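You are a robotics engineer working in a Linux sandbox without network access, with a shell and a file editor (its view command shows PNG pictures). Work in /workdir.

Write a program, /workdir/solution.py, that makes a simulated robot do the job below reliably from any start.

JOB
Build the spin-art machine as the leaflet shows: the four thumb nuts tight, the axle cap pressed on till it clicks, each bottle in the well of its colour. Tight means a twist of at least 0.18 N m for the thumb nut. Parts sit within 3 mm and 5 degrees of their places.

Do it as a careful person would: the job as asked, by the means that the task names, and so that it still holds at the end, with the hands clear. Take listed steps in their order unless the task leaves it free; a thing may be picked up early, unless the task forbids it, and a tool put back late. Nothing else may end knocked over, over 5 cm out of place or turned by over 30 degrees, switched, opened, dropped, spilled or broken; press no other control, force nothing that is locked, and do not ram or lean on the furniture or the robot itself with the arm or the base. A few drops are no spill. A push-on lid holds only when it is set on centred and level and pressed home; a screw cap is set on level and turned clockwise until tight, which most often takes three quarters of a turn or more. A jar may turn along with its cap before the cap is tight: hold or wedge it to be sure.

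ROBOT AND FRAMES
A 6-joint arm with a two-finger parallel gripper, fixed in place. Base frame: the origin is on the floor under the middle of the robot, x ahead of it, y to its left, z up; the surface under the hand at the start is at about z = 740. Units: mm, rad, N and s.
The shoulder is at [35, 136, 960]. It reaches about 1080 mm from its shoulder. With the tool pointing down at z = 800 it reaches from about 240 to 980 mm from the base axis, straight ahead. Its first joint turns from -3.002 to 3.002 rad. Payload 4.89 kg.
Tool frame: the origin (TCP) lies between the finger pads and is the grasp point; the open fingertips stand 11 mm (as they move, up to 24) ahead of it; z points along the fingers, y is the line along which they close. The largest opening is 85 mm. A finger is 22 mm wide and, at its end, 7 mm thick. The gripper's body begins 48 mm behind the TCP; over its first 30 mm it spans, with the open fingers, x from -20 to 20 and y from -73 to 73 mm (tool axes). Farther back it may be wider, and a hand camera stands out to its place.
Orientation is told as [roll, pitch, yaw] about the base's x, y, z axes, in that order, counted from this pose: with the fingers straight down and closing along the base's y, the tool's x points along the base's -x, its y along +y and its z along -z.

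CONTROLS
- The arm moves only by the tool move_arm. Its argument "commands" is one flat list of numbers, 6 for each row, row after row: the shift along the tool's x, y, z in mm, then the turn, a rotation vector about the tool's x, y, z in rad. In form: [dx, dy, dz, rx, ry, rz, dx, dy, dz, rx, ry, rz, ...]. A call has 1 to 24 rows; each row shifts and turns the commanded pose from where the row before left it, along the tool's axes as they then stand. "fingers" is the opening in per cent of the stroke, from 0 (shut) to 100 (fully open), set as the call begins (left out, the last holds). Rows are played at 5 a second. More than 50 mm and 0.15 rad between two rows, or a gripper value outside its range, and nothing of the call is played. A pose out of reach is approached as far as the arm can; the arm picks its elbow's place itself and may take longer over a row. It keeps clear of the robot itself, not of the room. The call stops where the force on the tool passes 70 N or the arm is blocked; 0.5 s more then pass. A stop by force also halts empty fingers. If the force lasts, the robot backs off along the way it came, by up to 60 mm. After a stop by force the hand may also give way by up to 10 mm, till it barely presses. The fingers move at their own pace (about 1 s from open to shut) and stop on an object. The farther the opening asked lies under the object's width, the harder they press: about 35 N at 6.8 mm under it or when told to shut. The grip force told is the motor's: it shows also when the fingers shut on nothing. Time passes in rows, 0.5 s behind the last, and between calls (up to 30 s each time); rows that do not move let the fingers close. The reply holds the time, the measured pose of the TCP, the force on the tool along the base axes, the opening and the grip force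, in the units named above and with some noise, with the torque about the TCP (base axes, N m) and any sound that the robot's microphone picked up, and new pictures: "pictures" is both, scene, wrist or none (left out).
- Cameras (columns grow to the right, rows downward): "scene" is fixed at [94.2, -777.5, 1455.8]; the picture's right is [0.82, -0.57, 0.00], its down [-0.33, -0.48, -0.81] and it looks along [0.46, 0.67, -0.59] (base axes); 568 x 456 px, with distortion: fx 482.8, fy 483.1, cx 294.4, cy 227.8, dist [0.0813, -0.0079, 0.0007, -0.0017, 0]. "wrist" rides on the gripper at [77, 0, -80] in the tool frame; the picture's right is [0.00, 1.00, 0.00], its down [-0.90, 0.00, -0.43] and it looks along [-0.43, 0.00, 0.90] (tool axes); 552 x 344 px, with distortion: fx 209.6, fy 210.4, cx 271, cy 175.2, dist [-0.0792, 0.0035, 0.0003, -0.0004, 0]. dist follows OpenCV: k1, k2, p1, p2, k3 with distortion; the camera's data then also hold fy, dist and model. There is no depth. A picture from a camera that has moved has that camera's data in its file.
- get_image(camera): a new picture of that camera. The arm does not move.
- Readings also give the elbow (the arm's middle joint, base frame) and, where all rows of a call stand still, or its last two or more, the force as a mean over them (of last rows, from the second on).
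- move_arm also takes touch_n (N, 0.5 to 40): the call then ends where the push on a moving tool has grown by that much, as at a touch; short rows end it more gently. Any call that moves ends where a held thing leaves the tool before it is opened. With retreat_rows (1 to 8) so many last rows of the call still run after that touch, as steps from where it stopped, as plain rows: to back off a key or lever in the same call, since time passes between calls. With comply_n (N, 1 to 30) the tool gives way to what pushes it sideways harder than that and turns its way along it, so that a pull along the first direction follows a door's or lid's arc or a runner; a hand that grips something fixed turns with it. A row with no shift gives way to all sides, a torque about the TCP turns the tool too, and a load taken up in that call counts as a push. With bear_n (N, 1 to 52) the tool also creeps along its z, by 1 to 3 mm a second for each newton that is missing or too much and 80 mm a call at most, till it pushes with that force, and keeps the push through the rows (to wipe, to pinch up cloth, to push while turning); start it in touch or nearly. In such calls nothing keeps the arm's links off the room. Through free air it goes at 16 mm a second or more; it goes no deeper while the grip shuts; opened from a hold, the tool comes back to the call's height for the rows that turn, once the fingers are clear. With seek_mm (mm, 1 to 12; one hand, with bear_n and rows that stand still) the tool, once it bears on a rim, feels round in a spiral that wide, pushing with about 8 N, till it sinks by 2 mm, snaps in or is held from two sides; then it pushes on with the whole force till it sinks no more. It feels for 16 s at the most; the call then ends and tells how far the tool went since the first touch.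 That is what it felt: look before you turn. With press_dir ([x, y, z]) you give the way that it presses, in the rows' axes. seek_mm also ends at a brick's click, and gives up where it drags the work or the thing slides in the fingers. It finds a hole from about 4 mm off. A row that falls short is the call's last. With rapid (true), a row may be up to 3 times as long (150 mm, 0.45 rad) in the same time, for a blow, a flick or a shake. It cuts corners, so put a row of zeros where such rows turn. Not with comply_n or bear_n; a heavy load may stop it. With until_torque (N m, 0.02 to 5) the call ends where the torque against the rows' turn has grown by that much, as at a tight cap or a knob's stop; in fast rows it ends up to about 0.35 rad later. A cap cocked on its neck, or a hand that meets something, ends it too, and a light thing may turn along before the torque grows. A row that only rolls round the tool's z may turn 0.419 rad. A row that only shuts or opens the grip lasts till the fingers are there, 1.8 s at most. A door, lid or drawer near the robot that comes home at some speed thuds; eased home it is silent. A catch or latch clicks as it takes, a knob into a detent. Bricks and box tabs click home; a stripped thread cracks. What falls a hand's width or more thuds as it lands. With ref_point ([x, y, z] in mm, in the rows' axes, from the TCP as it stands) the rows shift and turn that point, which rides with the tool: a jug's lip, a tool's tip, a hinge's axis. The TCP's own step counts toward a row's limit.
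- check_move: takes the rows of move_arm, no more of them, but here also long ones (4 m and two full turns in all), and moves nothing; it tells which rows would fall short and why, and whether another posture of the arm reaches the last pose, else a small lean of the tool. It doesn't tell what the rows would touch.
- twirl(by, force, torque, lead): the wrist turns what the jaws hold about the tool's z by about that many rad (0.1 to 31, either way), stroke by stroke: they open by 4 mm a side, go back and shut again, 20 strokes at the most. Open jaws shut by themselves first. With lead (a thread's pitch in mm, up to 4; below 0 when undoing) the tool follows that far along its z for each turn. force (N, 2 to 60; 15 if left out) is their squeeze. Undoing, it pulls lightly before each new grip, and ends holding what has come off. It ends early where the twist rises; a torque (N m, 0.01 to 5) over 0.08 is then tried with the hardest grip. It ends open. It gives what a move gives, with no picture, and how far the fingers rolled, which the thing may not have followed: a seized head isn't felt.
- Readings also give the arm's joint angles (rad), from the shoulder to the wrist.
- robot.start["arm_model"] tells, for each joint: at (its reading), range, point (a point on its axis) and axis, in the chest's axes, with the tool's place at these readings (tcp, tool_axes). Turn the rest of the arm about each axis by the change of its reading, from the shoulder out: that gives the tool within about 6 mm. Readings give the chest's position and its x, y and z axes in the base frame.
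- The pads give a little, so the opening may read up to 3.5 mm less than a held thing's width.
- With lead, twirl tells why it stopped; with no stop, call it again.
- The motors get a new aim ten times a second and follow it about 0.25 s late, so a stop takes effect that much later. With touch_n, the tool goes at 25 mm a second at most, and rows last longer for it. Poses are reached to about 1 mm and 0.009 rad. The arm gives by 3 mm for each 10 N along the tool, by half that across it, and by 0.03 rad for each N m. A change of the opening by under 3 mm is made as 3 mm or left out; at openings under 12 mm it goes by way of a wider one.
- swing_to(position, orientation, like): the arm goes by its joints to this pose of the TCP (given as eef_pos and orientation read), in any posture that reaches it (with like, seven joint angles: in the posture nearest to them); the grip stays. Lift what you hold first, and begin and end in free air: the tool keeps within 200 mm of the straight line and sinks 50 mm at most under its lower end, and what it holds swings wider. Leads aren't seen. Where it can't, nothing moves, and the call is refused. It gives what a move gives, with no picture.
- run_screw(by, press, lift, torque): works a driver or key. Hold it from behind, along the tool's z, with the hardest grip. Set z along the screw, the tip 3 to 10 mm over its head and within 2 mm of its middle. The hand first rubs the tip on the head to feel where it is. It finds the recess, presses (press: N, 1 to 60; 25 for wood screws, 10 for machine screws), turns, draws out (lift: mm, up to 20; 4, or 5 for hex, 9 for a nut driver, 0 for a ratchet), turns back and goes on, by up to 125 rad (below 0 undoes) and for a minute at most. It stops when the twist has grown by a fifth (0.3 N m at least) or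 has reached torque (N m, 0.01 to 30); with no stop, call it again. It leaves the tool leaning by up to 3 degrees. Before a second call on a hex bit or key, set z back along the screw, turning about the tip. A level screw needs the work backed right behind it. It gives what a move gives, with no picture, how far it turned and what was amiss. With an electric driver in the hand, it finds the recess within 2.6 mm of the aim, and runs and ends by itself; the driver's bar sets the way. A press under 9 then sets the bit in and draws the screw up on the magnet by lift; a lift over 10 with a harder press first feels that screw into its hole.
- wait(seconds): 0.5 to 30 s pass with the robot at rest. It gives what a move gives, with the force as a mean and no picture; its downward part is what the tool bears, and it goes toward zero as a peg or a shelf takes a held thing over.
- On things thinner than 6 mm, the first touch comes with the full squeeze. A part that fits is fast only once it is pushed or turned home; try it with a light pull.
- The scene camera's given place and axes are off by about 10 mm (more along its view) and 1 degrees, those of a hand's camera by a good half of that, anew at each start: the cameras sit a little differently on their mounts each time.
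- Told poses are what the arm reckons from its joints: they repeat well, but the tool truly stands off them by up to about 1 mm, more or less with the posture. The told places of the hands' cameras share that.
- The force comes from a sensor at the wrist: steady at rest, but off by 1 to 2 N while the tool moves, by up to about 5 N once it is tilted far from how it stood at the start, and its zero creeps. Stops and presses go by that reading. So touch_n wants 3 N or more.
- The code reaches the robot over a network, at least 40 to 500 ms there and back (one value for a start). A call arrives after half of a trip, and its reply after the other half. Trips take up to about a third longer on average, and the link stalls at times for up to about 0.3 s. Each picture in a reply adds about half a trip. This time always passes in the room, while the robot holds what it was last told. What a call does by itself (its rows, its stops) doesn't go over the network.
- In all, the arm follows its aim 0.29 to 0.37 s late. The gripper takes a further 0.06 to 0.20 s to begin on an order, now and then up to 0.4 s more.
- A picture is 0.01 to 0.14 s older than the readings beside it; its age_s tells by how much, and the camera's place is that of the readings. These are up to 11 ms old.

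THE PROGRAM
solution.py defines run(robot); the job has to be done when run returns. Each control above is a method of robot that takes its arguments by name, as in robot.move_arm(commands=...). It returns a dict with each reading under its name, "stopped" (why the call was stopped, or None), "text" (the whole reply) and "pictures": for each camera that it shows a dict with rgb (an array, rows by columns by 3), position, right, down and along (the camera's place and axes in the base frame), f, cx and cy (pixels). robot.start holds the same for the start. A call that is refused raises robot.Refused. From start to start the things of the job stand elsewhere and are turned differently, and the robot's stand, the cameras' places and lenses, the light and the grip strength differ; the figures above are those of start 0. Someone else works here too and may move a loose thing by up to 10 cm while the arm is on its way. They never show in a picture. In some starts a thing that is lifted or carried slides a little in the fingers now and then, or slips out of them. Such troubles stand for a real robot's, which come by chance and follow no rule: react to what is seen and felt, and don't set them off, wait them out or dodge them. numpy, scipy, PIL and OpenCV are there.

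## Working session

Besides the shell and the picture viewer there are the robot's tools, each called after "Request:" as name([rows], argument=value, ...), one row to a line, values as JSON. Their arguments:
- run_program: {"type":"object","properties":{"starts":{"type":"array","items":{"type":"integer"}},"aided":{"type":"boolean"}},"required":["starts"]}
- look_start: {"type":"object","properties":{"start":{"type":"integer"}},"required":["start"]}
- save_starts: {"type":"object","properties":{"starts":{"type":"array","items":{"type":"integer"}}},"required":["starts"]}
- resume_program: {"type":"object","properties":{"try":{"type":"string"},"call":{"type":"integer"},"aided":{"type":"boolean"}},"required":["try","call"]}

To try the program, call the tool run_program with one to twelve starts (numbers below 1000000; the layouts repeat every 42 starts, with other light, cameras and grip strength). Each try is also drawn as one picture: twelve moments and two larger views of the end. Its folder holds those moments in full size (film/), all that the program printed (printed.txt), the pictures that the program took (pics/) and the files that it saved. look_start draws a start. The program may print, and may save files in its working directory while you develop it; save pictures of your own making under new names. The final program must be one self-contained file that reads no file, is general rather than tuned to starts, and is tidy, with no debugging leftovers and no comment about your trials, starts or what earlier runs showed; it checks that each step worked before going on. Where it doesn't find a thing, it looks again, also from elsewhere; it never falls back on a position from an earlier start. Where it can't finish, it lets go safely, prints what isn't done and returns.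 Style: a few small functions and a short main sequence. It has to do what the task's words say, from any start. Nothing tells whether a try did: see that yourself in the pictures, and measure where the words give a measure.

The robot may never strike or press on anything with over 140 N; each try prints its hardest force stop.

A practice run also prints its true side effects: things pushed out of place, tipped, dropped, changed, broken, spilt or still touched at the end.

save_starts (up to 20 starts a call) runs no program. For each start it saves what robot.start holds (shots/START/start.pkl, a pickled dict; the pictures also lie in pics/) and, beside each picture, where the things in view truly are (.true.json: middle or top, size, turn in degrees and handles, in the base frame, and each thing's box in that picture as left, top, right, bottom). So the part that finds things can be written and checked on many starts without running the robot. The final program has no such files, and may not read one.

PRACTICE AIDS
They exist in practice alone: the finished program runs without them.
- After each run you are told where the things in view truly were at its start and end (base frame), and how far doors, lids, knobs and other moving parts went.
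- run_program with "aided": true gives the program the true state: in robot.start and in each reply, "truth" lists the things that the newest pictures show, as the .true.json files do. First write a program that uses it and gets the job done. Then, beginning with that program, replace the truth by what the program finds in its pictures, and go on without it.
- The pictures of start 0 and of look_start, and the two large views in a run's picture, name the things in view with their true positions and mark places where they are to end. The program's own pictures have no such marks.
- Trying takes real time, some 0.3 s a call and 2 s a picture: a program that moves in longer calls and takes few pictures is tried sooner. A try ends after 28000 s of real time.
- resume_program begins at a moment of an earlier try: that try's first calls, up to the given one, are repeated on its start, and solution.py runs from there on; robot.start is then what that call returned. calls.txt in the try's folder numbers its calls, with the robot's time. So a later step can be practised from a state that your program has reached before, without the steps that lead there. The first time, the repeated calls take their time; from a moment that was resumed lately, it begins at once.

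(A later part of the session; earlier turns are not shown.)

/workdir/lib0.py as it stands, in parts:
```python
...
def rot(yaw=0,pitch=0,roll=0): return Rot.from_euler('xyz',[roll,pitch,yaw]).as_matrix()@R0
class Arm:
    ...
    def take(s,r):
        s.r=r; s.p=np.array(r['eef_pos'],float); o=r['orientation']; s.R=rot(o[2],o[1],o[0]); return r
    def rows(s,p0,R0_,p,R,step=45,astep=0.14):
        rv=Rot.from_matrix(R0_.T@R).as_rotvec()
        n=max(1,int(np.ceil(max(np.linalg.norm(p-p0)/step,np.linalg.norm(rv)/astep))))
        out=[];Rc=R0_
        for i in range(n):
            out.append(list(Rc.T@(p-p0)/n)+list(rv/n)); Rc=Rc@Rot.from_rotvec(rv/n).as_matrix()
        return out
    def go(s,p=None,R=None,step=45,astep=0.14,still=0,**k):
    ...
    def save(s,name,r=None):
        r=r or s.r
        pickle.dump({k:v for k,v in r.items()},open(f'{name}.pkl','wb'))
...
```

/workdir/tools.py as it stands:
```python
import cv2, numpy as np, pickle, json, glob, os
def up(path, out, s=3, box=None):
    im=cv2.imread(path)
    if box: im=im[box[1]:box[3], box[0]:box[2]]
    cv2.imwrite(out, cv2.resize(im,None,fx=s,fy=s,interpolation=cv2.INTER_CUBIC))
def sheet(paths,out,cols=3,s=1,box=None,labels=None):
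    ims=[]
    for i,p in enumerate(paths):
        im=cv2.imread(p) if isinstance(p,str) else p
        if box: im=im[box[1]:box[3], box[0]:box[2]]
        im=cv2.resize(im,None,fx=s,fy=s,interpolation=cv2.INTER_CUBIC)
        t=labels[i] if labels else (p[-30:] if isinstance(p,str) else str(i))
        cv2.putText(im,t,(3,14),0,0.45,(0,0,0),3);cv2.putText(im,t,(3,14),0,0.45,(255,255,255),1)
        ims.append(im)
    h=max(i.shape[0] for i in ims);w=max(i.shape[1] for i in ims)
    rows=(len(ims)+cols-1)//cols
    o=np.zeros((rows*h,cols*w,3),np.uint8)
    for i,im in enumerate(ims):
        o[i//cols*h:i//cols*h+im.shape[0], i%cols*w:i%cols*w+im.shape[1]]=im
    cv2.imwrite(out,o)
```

View /workdir/v/a.png

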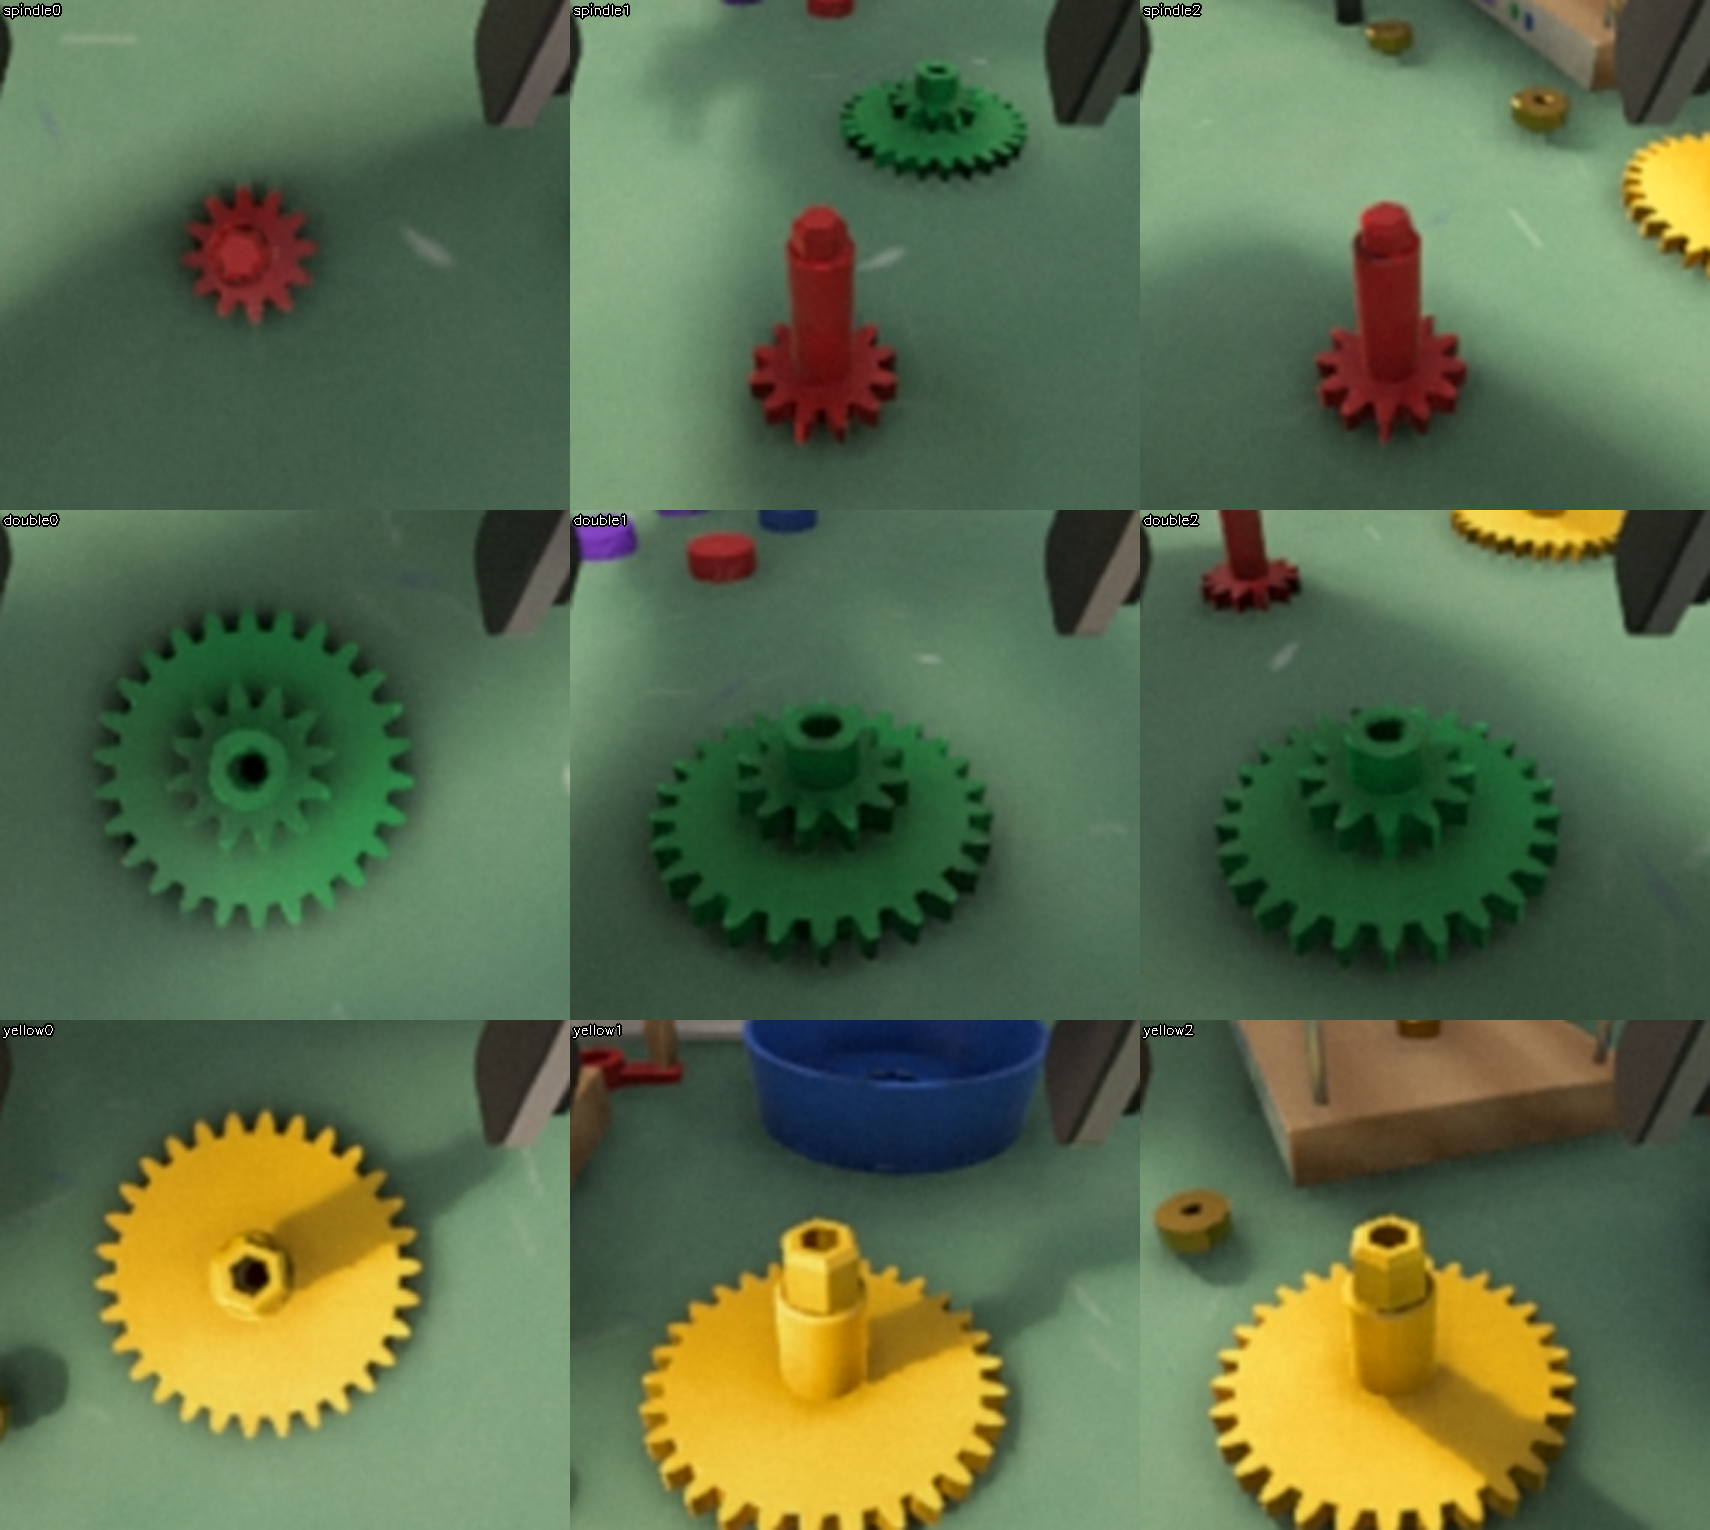

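View /workdir/v/b.png

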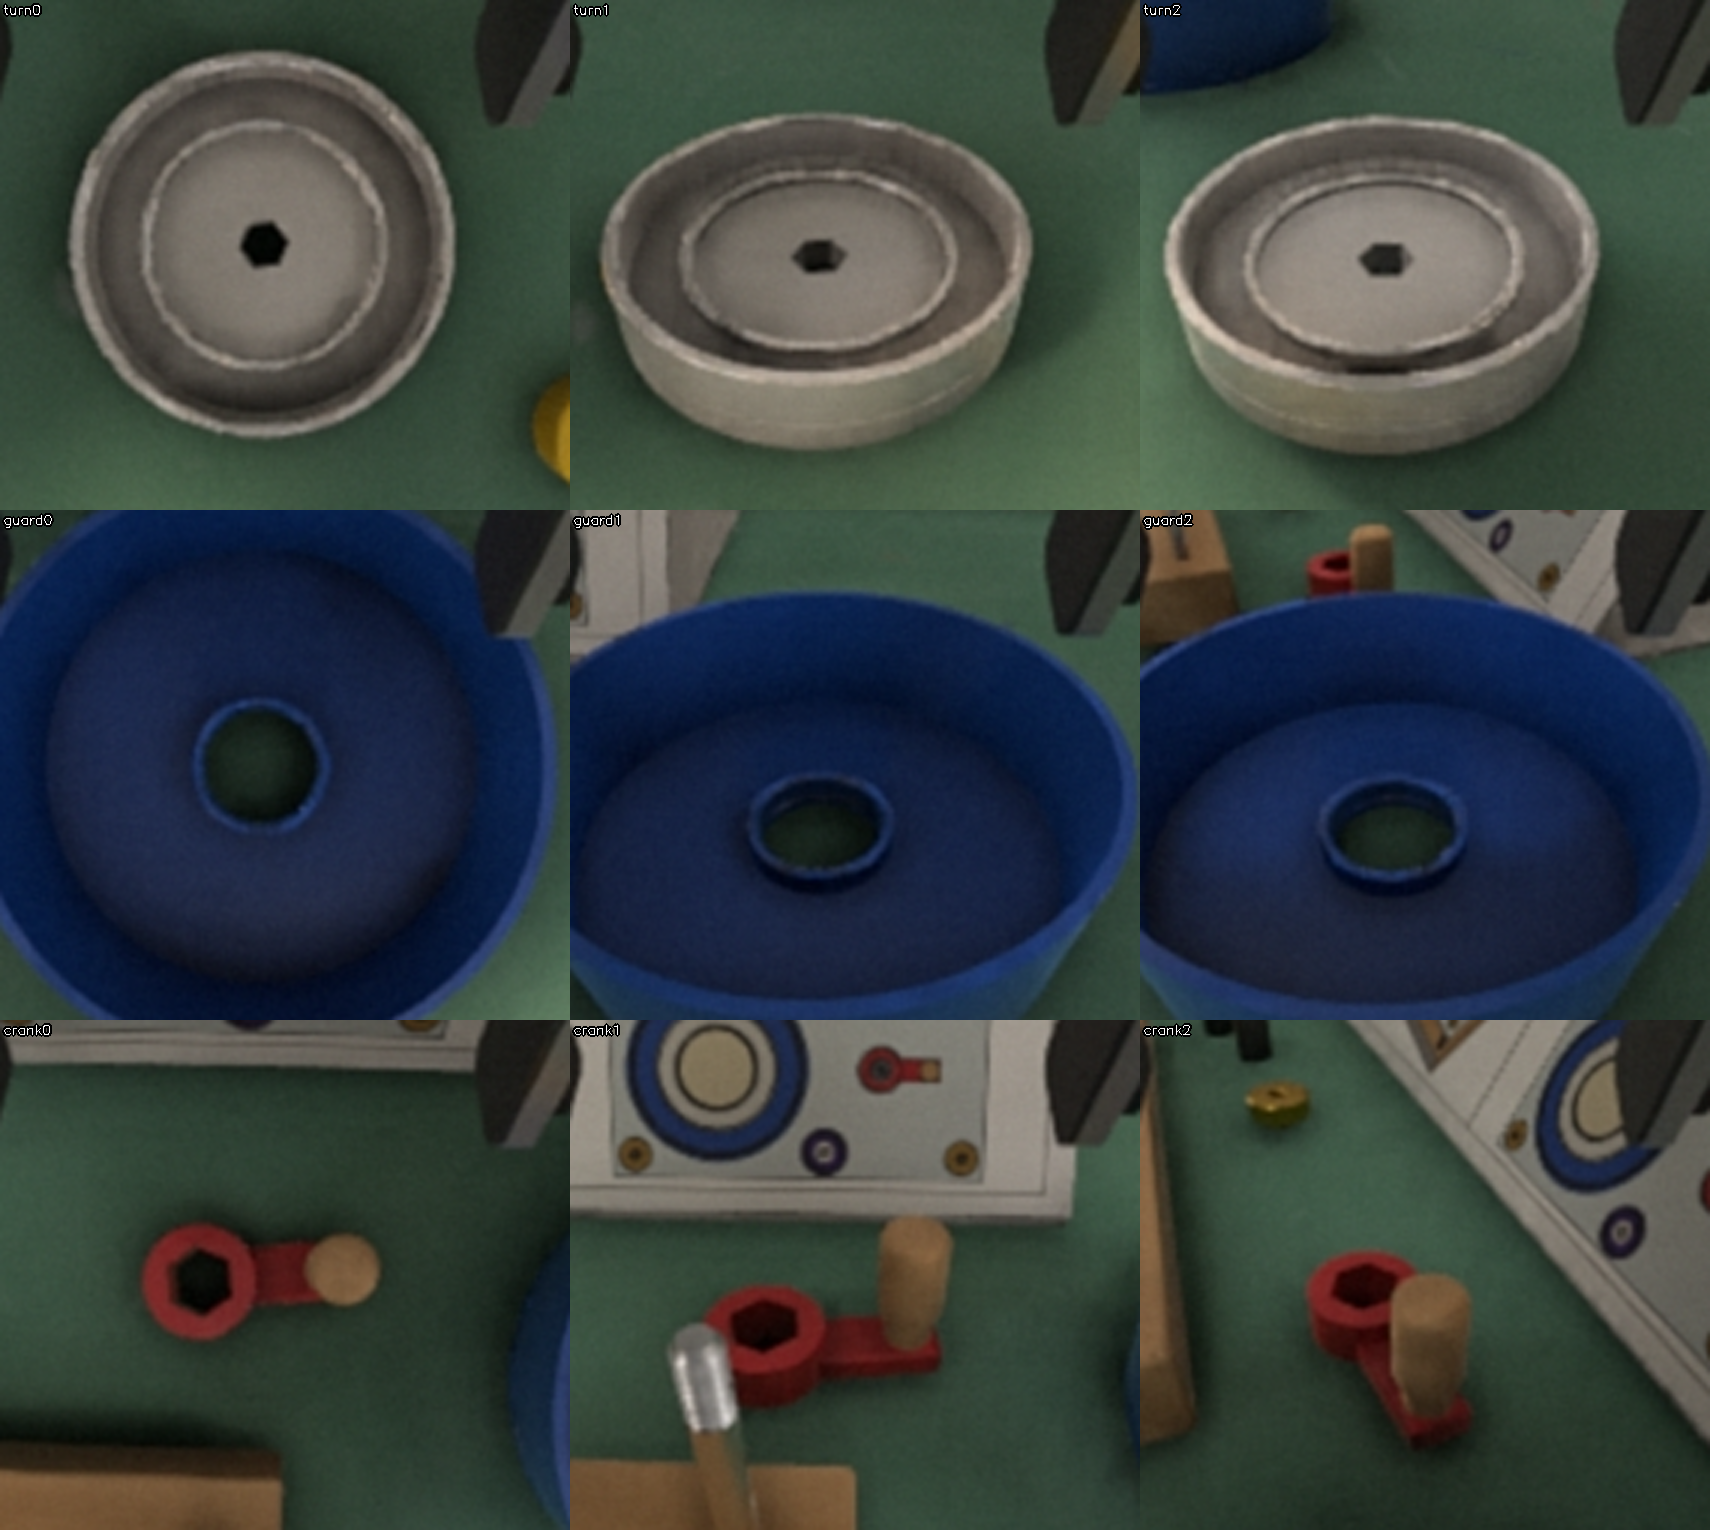

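View /workdir/v/c.png

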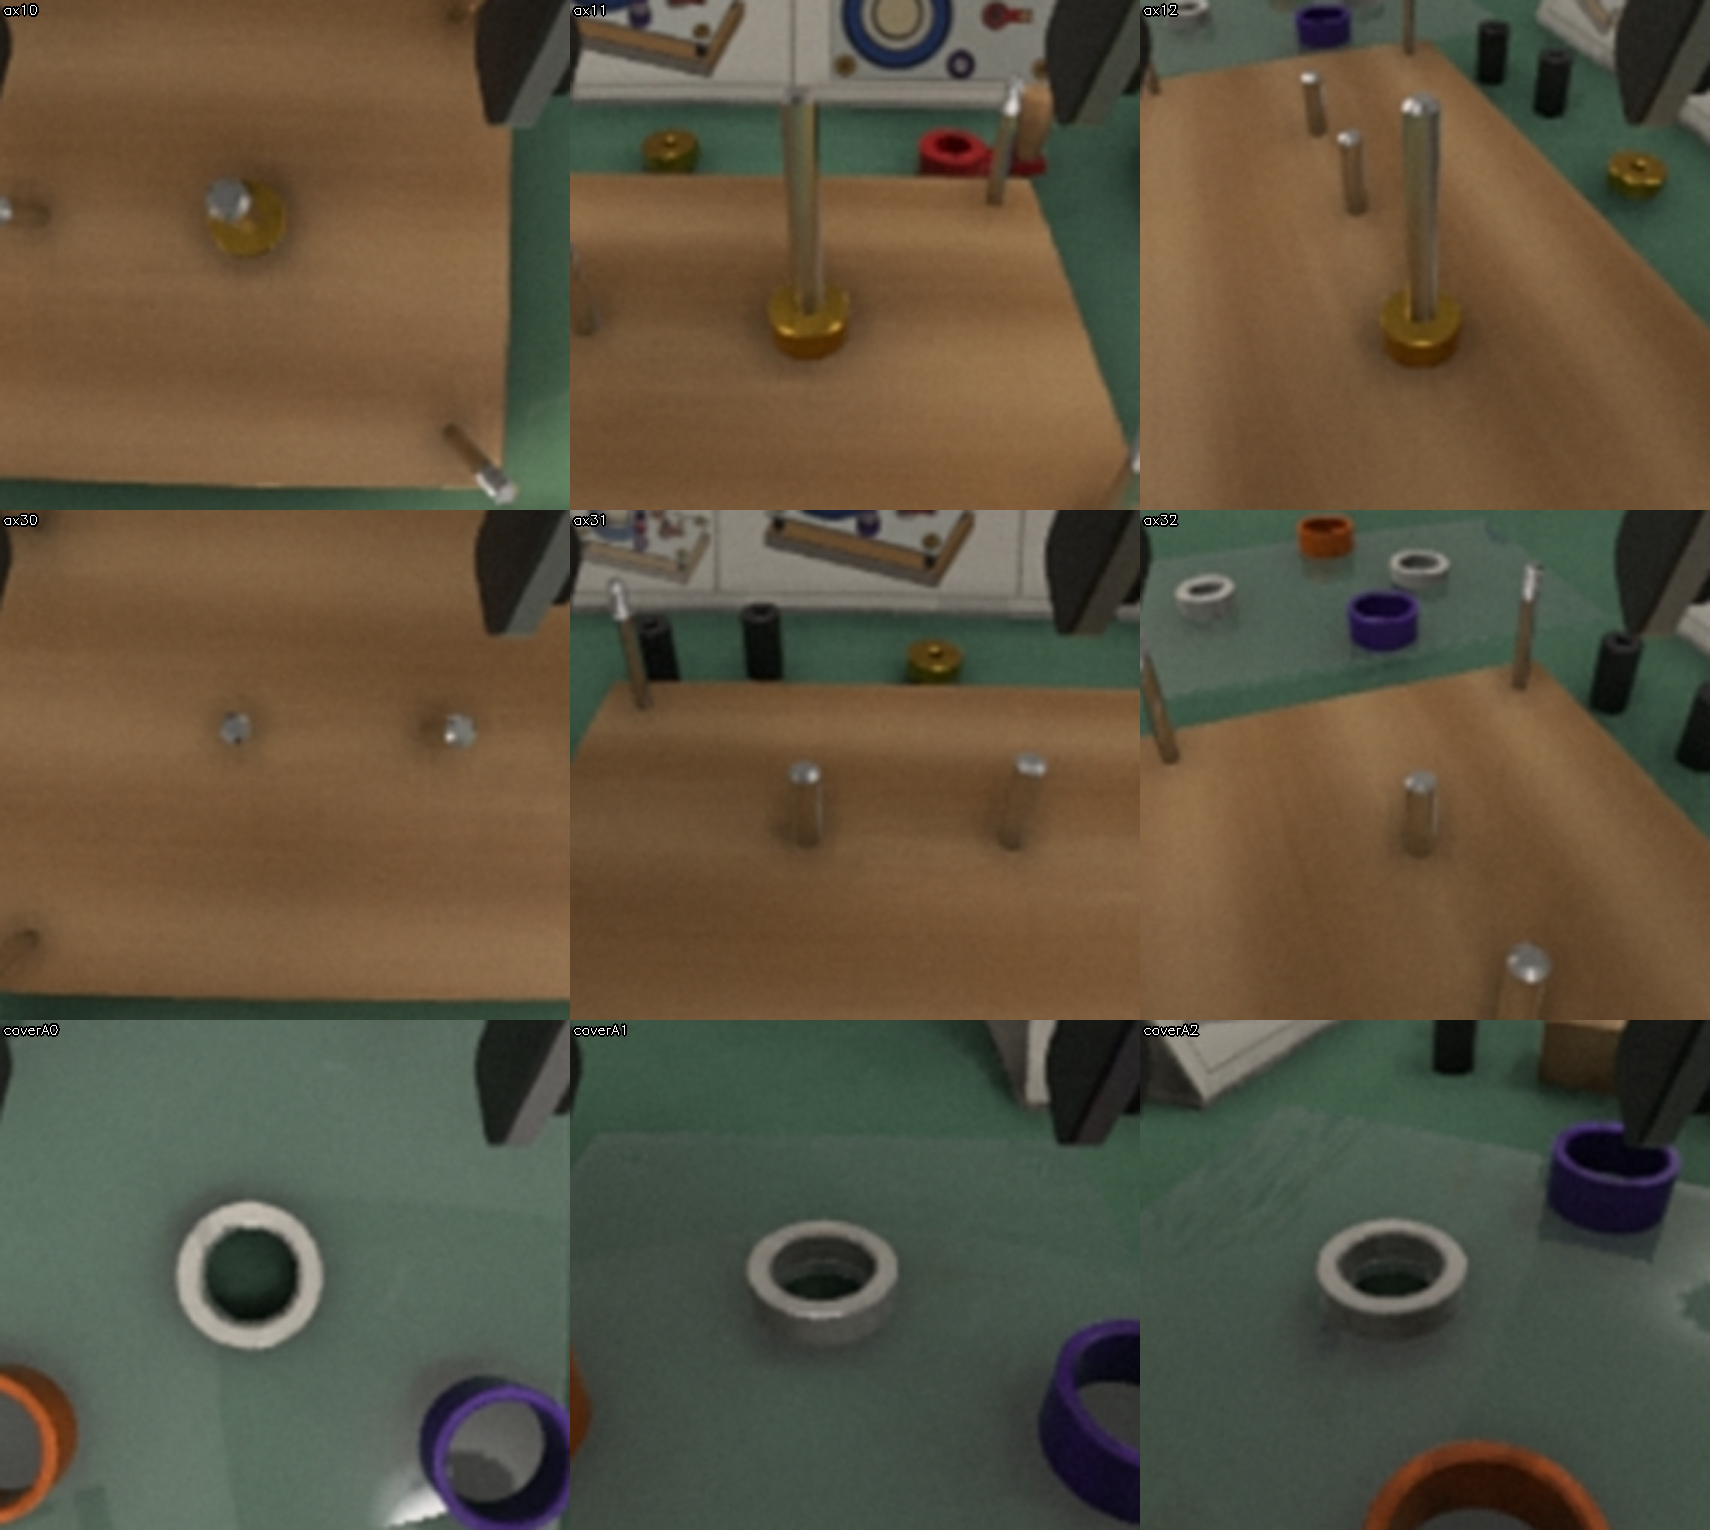

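View /workdir/v/d.png

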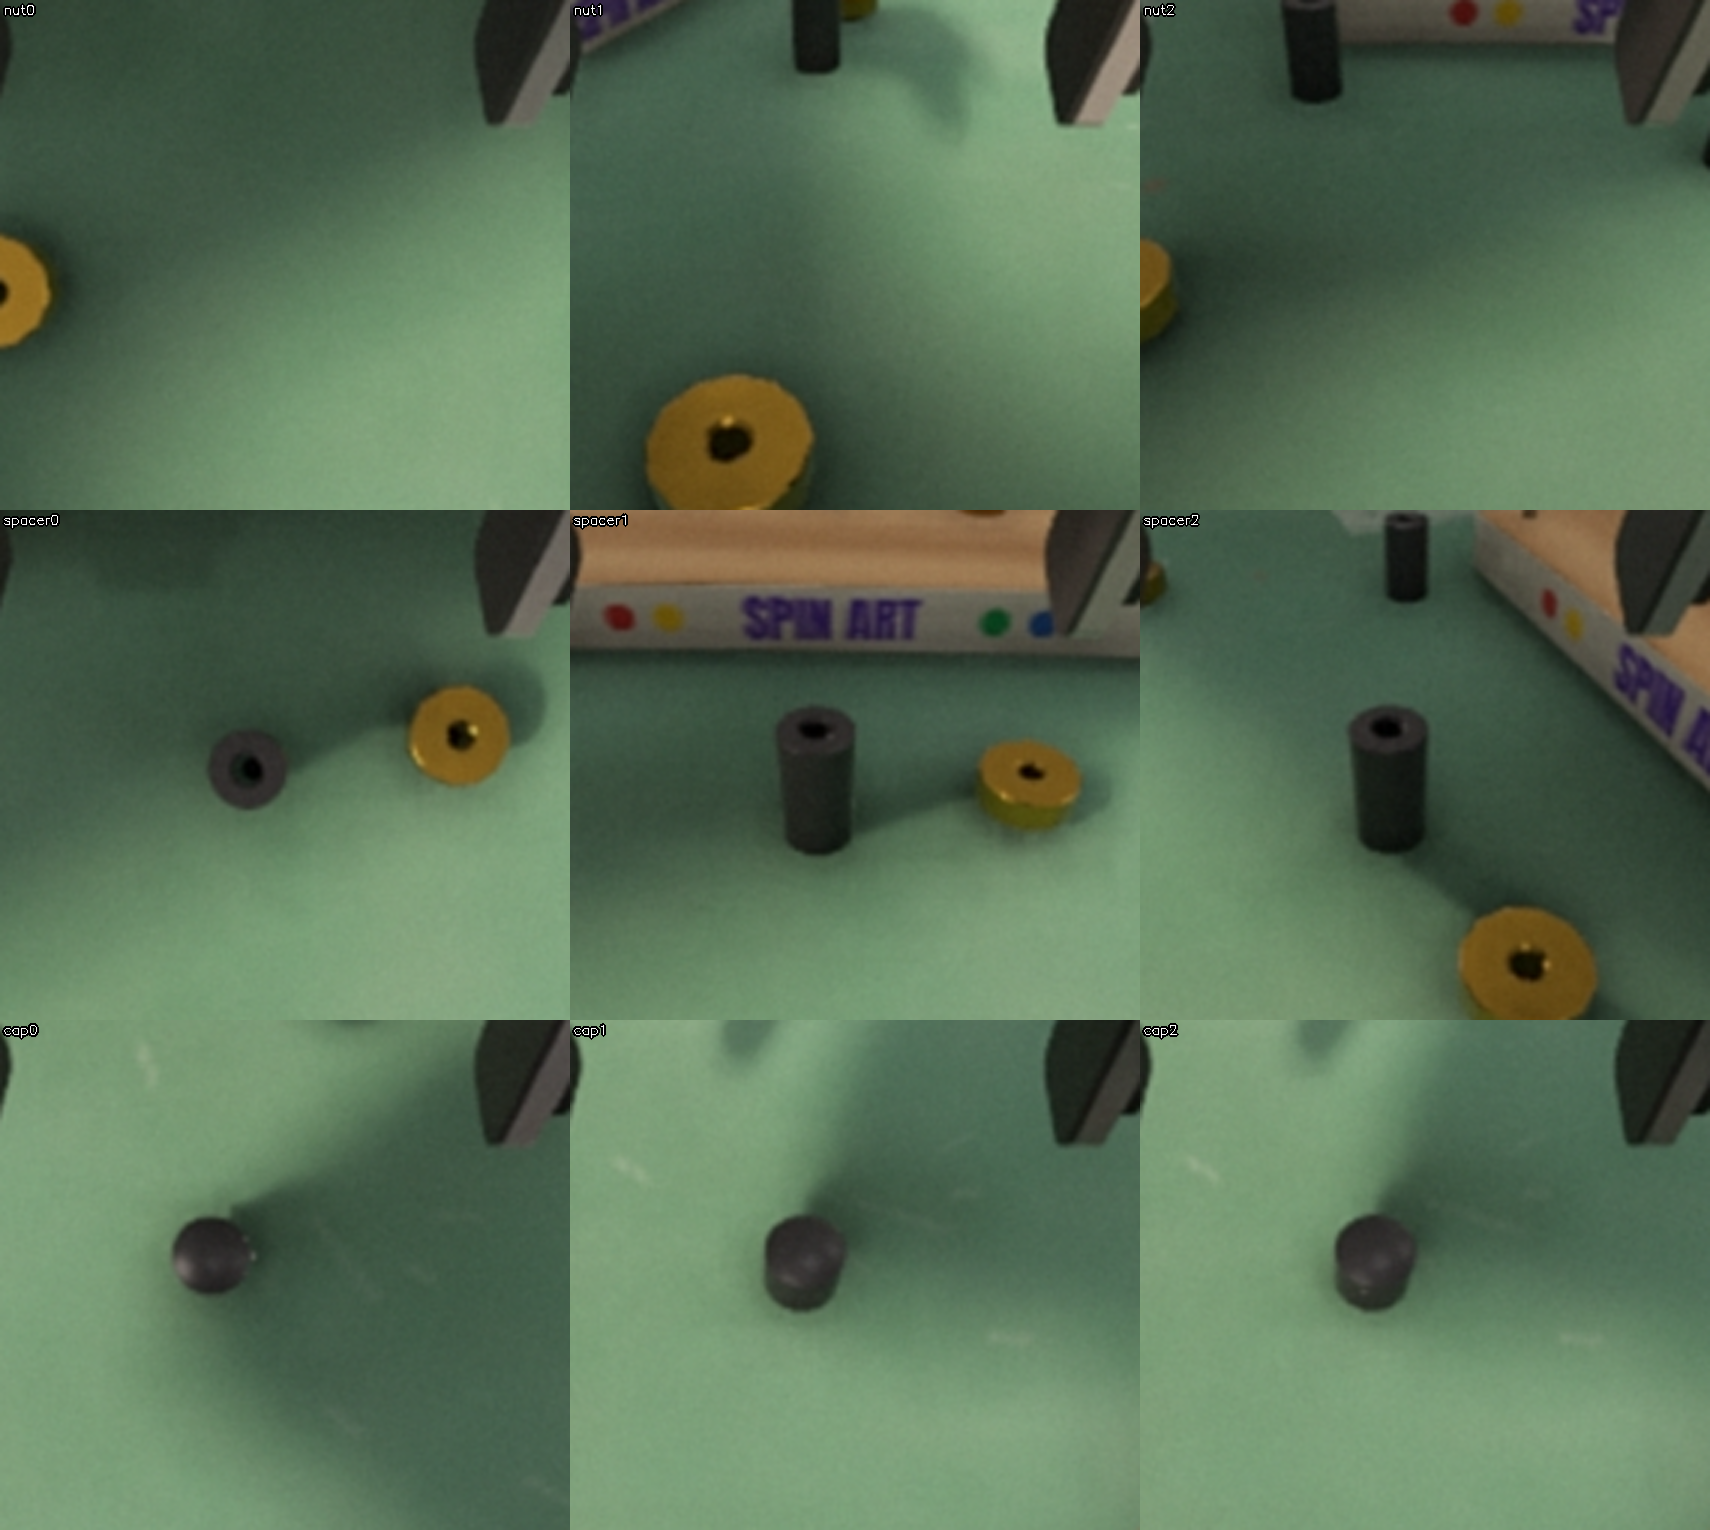

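```bash
cd /workdir; python3 -c "
from tools import *
for i in range(42):
    T={}
    for c in ['scene','wrist']:
        for t in json.load(open(f'shots/{i}/pics/000_{c}.true.json'))['things']:
            T[(t['name'],tuple(t['centre']))]=t
    L=[(round(np.hypot(t['centre'][0]-60,t['centre'][1])),t['name'],t['centre'][:2]) for t in T.values()]
    far=[l for l in L if l[0]>880 or l[0]<330]
    if far: print(i,far)
sheet([f'shots/{i}/pics/000_scene.png' for i in [14,15,17,21,31,33,35,37,38,39,40,34]],'v/b.png',4,0.8)
"
cat > exp/e3.py <<'EOF'
def run(robot):
    a=Arm(robot)
    a.go([500,-100,900],rot(0),still=2)
    def mv(rows,**k):
        p0=a.p.copy();r=a.take(robot.move_arm(commands=[float(v) for x in rows for v in x],**k));print(rows[0],len(rows),k,'->',a.p,r['orientation'],r['clock'],r['ft_force'],r['width'])
    Z=[0]*6
    for i in range(3): mv([Z])
    for d in [0.3,0.3,0.3,0.3,-0.3,-0.3,-0.3,-0.3,1,1,-1,-1,5,-5,30,-30,30,-30]:
        mv([[d,0,0,0,0,0]])
    mv([Z]);mv([Z,Z,Z])
    for d in [0.003,0.003,-0.003,-0.003,0.1,-0.1]:
        mv([[0,0,0,d,0,0]])
    for d in [10,10,10,10,-10,-10,-10,-10]:
        mv([[0,0,d,0,0,0]])
    for f in [50,30,10,0,100]:
        mv([Z],fingers=f,pictures='both'); a.save(f'f{f}')
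    print(a.r['text'])
    print(robot.check_move(commands=[-600,0,100,0,0,0])['text'])
    print([m for m in dir(robot) if not m.startswith('_')])
EOF
cat lib0.py exp/e3.py > solution.py
```

```text
0 [(897, 'dropper bottle', [821.0, 474.0])]
1 [(316, 'crank gear', [337.0, 152.0]), (933, 'spacer', [865.0, 472.0])]
2 [(931, 'spacer', [987.0, -87.0]), (907, 'turntable', [938.0, -227.0]), (916, 'round canvas', [656.0, 696.0]), (941, 'dropper bottle', [772.0, 615.0])]
3 [(1037, 'spacer', [994.0, 451.0]), (976, 'round canvas', [790.0, 648.0]), (1073, 'dropper bottle', [907.0, 658.0])]
4 [(920, 'spacer', [955.0, -211.0])]
5 [(909, 'spacer', [940.0, -226.0]), (970, 'turntable', [979.0, -310.0]), (1019, 'dropper bottle', [946.0, 504.0])]
6 [(914, 'spacer', [862.0, 439.0]), (994, 'spacer', [924.0, 491.0])]
7 [(960, 'spacer', [850.0, 546.0]), (935, 'spacer', [943.0, 306.0])]
8 [(927, 'crank gear', [909.0, -373.0]), (1019, 'spacer', [988.0, 421.0]), (918, 'spacer', [930.0, 293.0]), (999, 'round canvas', [895.0, 548.0])]
9 [(1040, 'round canvas', [895.0, 620.0])]
10 [(914, 'dropper bottle', [754.0, 595.0])]
11 [(986, 'spacer', [897.0, 521.0]), (960, 'spacer', [923.0, 420.0]), (950, 'dropper bottle', [770.0, 631.0])]
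12 [(907, 'spacer', [898.0, 348.0]), (906, 'dropper bottle', [815.0, 500.0])]
13 [(1018, 'spacer', [973.0, 451.0]), (919, 'spacer', [861.0, 451.0]), (1013, 'round canvas', [845.0, 640.0])]
14 [(981, 'dropper bottle', [609.0, 813.0])]
15 [(887, 'spacer', [789.0, 506.0]), (896, 'spacer', [953.0, 79.0]), (927, 'spacer', [952.0, 251.0]), (1028, 'turntable', [1029.0, -343.0]), (888, 'crank', [945.0, -68.0]), (1038, 'dropper bottle', [1036.0, 353.0])]
16 [(958, 'spacer', [948.0, 359.0]), (954, 'splash guard', [943.0, -361.0])]
17 [(925, 'spacer', [780.0, 581.0]), (983, 'round canvas', [764.0, 686.0]), (1018, 'dropper bottle', [904.0, 570.0])]
18 [(967, 'spacer', [901.0, 477.0]), (976, 'turntable', [1012.0, -215.0]), (960, 'round canvas', [839.0, 561.0]), (903, 'dropper bottle', [847.0, 443.0]), (891, 'dropper bottle', [865.0, 381.0])]
19 [(955, 'round canvas', [780.0, 627.0]), (1051, 'dropper bottle', [849.0, 694.0])]
20 [(1034, 'spacer', [991.0, 450.0]), (885, 'turntable', [923.0, -197.0]), (1037, 'round canvas', [942.0, 546.0])]
21 [(1054, 'spacer', [967.0, 536.0]), (960, 'spacer', [904.0, 457.0]), (918, 'round canvas', [608.0, 736.0]), (982, 'dropper bottle', [810.0, 634.0])]
22 [(884, 'spacer', [898.0, 282.0]), (899, 'spacer', [885.0, 356.0]), (888, 'turntable', [856.0, -393.0]), (983, 'round canvas', [902.0, 507.0]), (991, 'crank', [1037.0, -163.0]), (964, 'dropper bottle', [833.0, 576.0])]
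23 [(953, 'spacer', [900.0, 451.0])]
24 [(949, 'spacer', [876.0, 485.0]), (924, 'turntable', [923.0, -329.0]), (973, 'round canvas', [796.0, 636.0])]
25 [(1008, 'spacer', [940.0, 491.0]), (912, 'turntable', [964.0, -123.0]), (1037, 'round canvas', [926.0, 570.0])]
26 [(1044, 'round canvas', [991.0, 473.0]), (971, 'dropper bottle', [835.0, 585.0])]
27 [(964, 'spacer', [850.0, 553.0]), (936, 'turntable', [967.0, -233.0]), (1007, 'round canvas', [972.0, 427.0]), (960, 'dropper bottle', [785.0, 629.0])]
29 [(890, 'spacer', [902.0, 288.0]), (922, 'turntable', [932.0, -299.0])]
30 [(937, 'round canvas', [814.0, 556.0])]
31 [(1053, 'spacer', [972.0, 526.0]), (917, 'spacer', [854.0, 459.0]), (962, 'round canvas', [731.0, 689.0])]
32 [(983, 'spacer', [935.0, 447.0]), (968, 'turntable', [977.0, -310.0]), (905, 'dropper bottle', [729.0, 609.0]), (953, 'dropper bottle', [823.0, 571.0])]
33 [(974, 'round canvas', [885.0, 517.0])]
34 [(1026, 'spacer', [982.0, 449.0]), (921, 'turntable', [928.0, -307.0]), (1049, 'round canvas', [845.0, 696.0])]
35 [(999, 'gear cover', [941.0, 471.0]), (939, 'turntable', [963.0, -258.0]), (891, 'dropper bottle', [750.0, 564.0]), (882, 'thumb nut', [885.0, 312.0])]
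36 [(918, 'splash guard', [960.0, -182.0]), (1034, 'dropper bottle', [964.0, 501.0]), (905, 'dropper bottle', [768.0, 564.0])]
37 [(1026, 'dropper bottle', [812.0, 698.0]), (905, 'dropper bottle', [708.0, 632.0])]
38 [(894, 'dropper bottle', [738.0, 582.0])]
40 [(1021, 'spacer', [992.0, 416.0])]
```

Request:
run_program(starts=[0])

```text
start 0: the program ran to its end; ended at 49 s after 44 calls; force stops 0; side effects: none; picture: runs/007_start0/film.png
truly, at the start (base frame, mm): spindle gear middle [382.0, -232.0, 769.0], turned -68.0 degrees; double gear middle [394.0, -378.0, 755.0], turned -108.0 degrees; crank gear middle [534.0, -203.0, 765.0], turned -80.0 degrees; spacer middle [492.0, 166.0, 756.0], turned -46.0 degrees; spacer middle [725.0, 175.0, 756.0], turned -25.0 degrees; spacer middle [444.0, 40.0, 756.0], turned -56.0 degrees; spacer middle [738.0, 129.0, 756.0], turned 51.0 degrees; gear cover middle [628.0, 320.0, 750.0], turned 0.0 degrees; splash guard middle [708.0, -229.0, 760.0], turned -91.0 degrees; turntable middle [740.0, -416.0, 750.0], turned -172.0 degrees; round canvas middle [391.0, 486.0, 748.0], turned 91.0 degrees; crank middle [737.0, -92.0, 760.0], turned -84.0 degrees; dropper bottle middle [821.0, 474.0, 780.0], turned -117.0 degrees; dropper bottle middle [353.0, 352.0, 780.0], turned 142.0 degrees; thumb nut middle [395.0, 143.0, 746.0], turned -64.0 degrees; thumb nut middle [453.0, -13.0, 746.0], turned -129.0 degrees
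truly, at the end (base frame, mm): spindle gear middle [382.0, -232.0, 769.0], turned -68.0 degrees; double gear middle [394.0, -378.0, 755.0], turned -108.0 degrees; crank gear middle [534.0, -203.0, 765.0], turned -80.0 degrees; spacer middle [492.0, 166.0, 756.0], turned -46.0 degrees; spacer middle [725.0, 175.0, 756.0], turned -25.0 degrees; spacer middle [444.0, 40.0, 756.0], turned -56.0 degrees; spacer middle [738.0, 129.0, 756.0], turned 51.0 degrees; gear cover middle [628.0, 320.0, 750.0], turned 0.0 degrees; splash guard middle [708.0, -229.0, 760.0], turned -91.0 degrees; turntable middle [740.0, -416.0, 750.0], turned -172.0 degrees; round canvas middle [391.0, 486.0, 748.0], turned 91.0 degrees; crank middle [737.0, -92.0, 760.0], turned -84.0 degrees; dropper bottle middle [821.0, 474.0, 780.0], turned -117.0 degrees; dropper bottle middle [353.0, 352.0, 780.0], turned 142.0 degrees; thumb nut middle [395.0, 143.0, 746.0], turned -64.0 degrees; thumb nut middle [453.0, -13.0, 746.0], turned -129.0 degrees
4, 0.3, 0.1] 85.0
[0, 0, 0, -0.003, 0, 0] 1 {} -> [499.5 -99.5 899.9] [-0.009, -0.002, 0.002] 29.1 [-0.6, 0.2, 0.2] 85.0
[0, 0, 0, -0.003, 0, 0] 1 {} -> [499.5 -99.5 899.9] [0.005, 0.0, 0.004] 30.1 [-0.8, 0.1, 0.9] 85.0
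[0, 0, 0, 0.1, 0, 0] 1 {} -> [ 500.  -100.3  900.5] [-0.101, 0.0, 0.002] 31.3 [-0.2, 0.6, 0.3] 85.0
[0, 0, 0, -0.1, 0, 0] 1 {} -> [499.6 -99.8 900.2] [-0.004, -0.002, 0.002] 32.3 [0.3, -0.2, 0.0] 85.0
[0, 0, 10, 0, 0, 0] 1 {} -> [499.9 -99.8 890.1] [-0.004, -0.002, 0.002] 33.3 [0.1, 0.3, 0.3] 85.0
[0, 0, 10, 0, 0, 0] 1 {} -> [500.  -99.7 880.5] [-0.004, -0.002, 0.002] 34.3 [-0.9, 0.5, 0.3] 85.0
[0, 0, 10, 0, 0, 0] 1 {} -> [500.1 -99.8 870.3] [-0.004, -0.002, 0.002] 35.3 [0.1, 0.3, 0.8] 85.0
[0, 0, 10, 0, 0, 0] 1 {} -> [500.3 -99.8 860.6] [-0.004, -0.002, 0.002] 36.3 [-0.4, 0.8, 0.0] 85.0
[0, 0, -10, 0, 0, 0] 1 {} -> [499.9 -99.8 869.9] [-0.004, -0.002, 0.002] 37.3 [0.0, 0.6, -0.6] 85.0
[0, 0, -10, 0, 0, 0] 1 {} -> [499.9 -99.7 879.6] [-0.004, -0.002, 0.002] 38.3 [0.6, -0.1, -0.2] 85.0
[0, 0, -10, 0, 0, 0] 1 {} -> [499.9 -99.6 889.8] [-0.004, -0.002, 0.002] 39.3 [-0.1, 0.2, -1.1] 85.0
[0, 0, -10, 0, 0, 0] 1 {} -> [499.5 -99.7 900.3] [-0.004, -0.002, 0.002] 40.3 [0.3, 0.2, -0.5] 85.0
[0, 0, 0, 0, 0, 0] 1 {'fingers': 50, 'pictures': 'both'} -> [499.5 -99.7 900.4] [-0.004, -0.002, 0.002] 41.9 [0.4, 0.2, -0.6] 42.9
[0, 0, 0, 0, 0, 0] 1 {'fingers': 30, 'pictures': 'both'} -> [499.5 -99.7 900.4] [-0.004, -0.002, 0.002] 43.4 [0.3, 0.2, -0.6] 25.7
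[0, 0, 0, 0, 0, 0] 1 {'fingers': 10, 'pictures': 'both'} -> [499.5 -99.7 900.4] [-0.004, -0.002, 0.002] 44.9 [0.3, 0.4, -0.6] 9.4
[0, 0, 0, 0, 0, 0] 1 {'fingers': 0, 'pictures': 'both'} -> [499.5 -99.7 900.4] [-0.004, -0.002, 0.002] 46.7 [0.4, 0.3, -0.5] 0.0
[0, 0, 0, 0, 0, 0] 1 {'fingers': 100, 'pictures': 'both'} -> [499.5 -99.7 900.4] [-0.004, -0.002, 0.002] 49.0 [0.4, 0.2, -0.5] 84.6
clock: 49.0
eef_pos: [499.5, -99.7, 900.4]
orientation: [-0.004, -0.002, 0.002]
ft_force: [0.4, 0.2, -0.5]
mean force: [0.44, 0.25, -0.58]
wrist_torque: [-0.05, 0.05, 0.01]
width: 84.6
gripper_force: 0.1
joint angles: [-0.524, 0.051, 0.0, 2.187, 2.241, 1.573, -0.525]
elbow: [81.9, -4.9, 1383.9]
joints allow a turn about the tool's z of: [3.491, -2.443]
chest position: [0.2, 0.0, 959.9]
chest axes: [[1.0, 0.0, 0.0], [0.0, 1.0, 0.0], [0.0, 0.0, 1.0]]
would fall short: row 1 (row 1: joint 3 at its end (1 is at the shoulder); short by 126.0 mm and 0.0 rad; no clear posture reaches the last pose from here)
['Refused', 'start']
```

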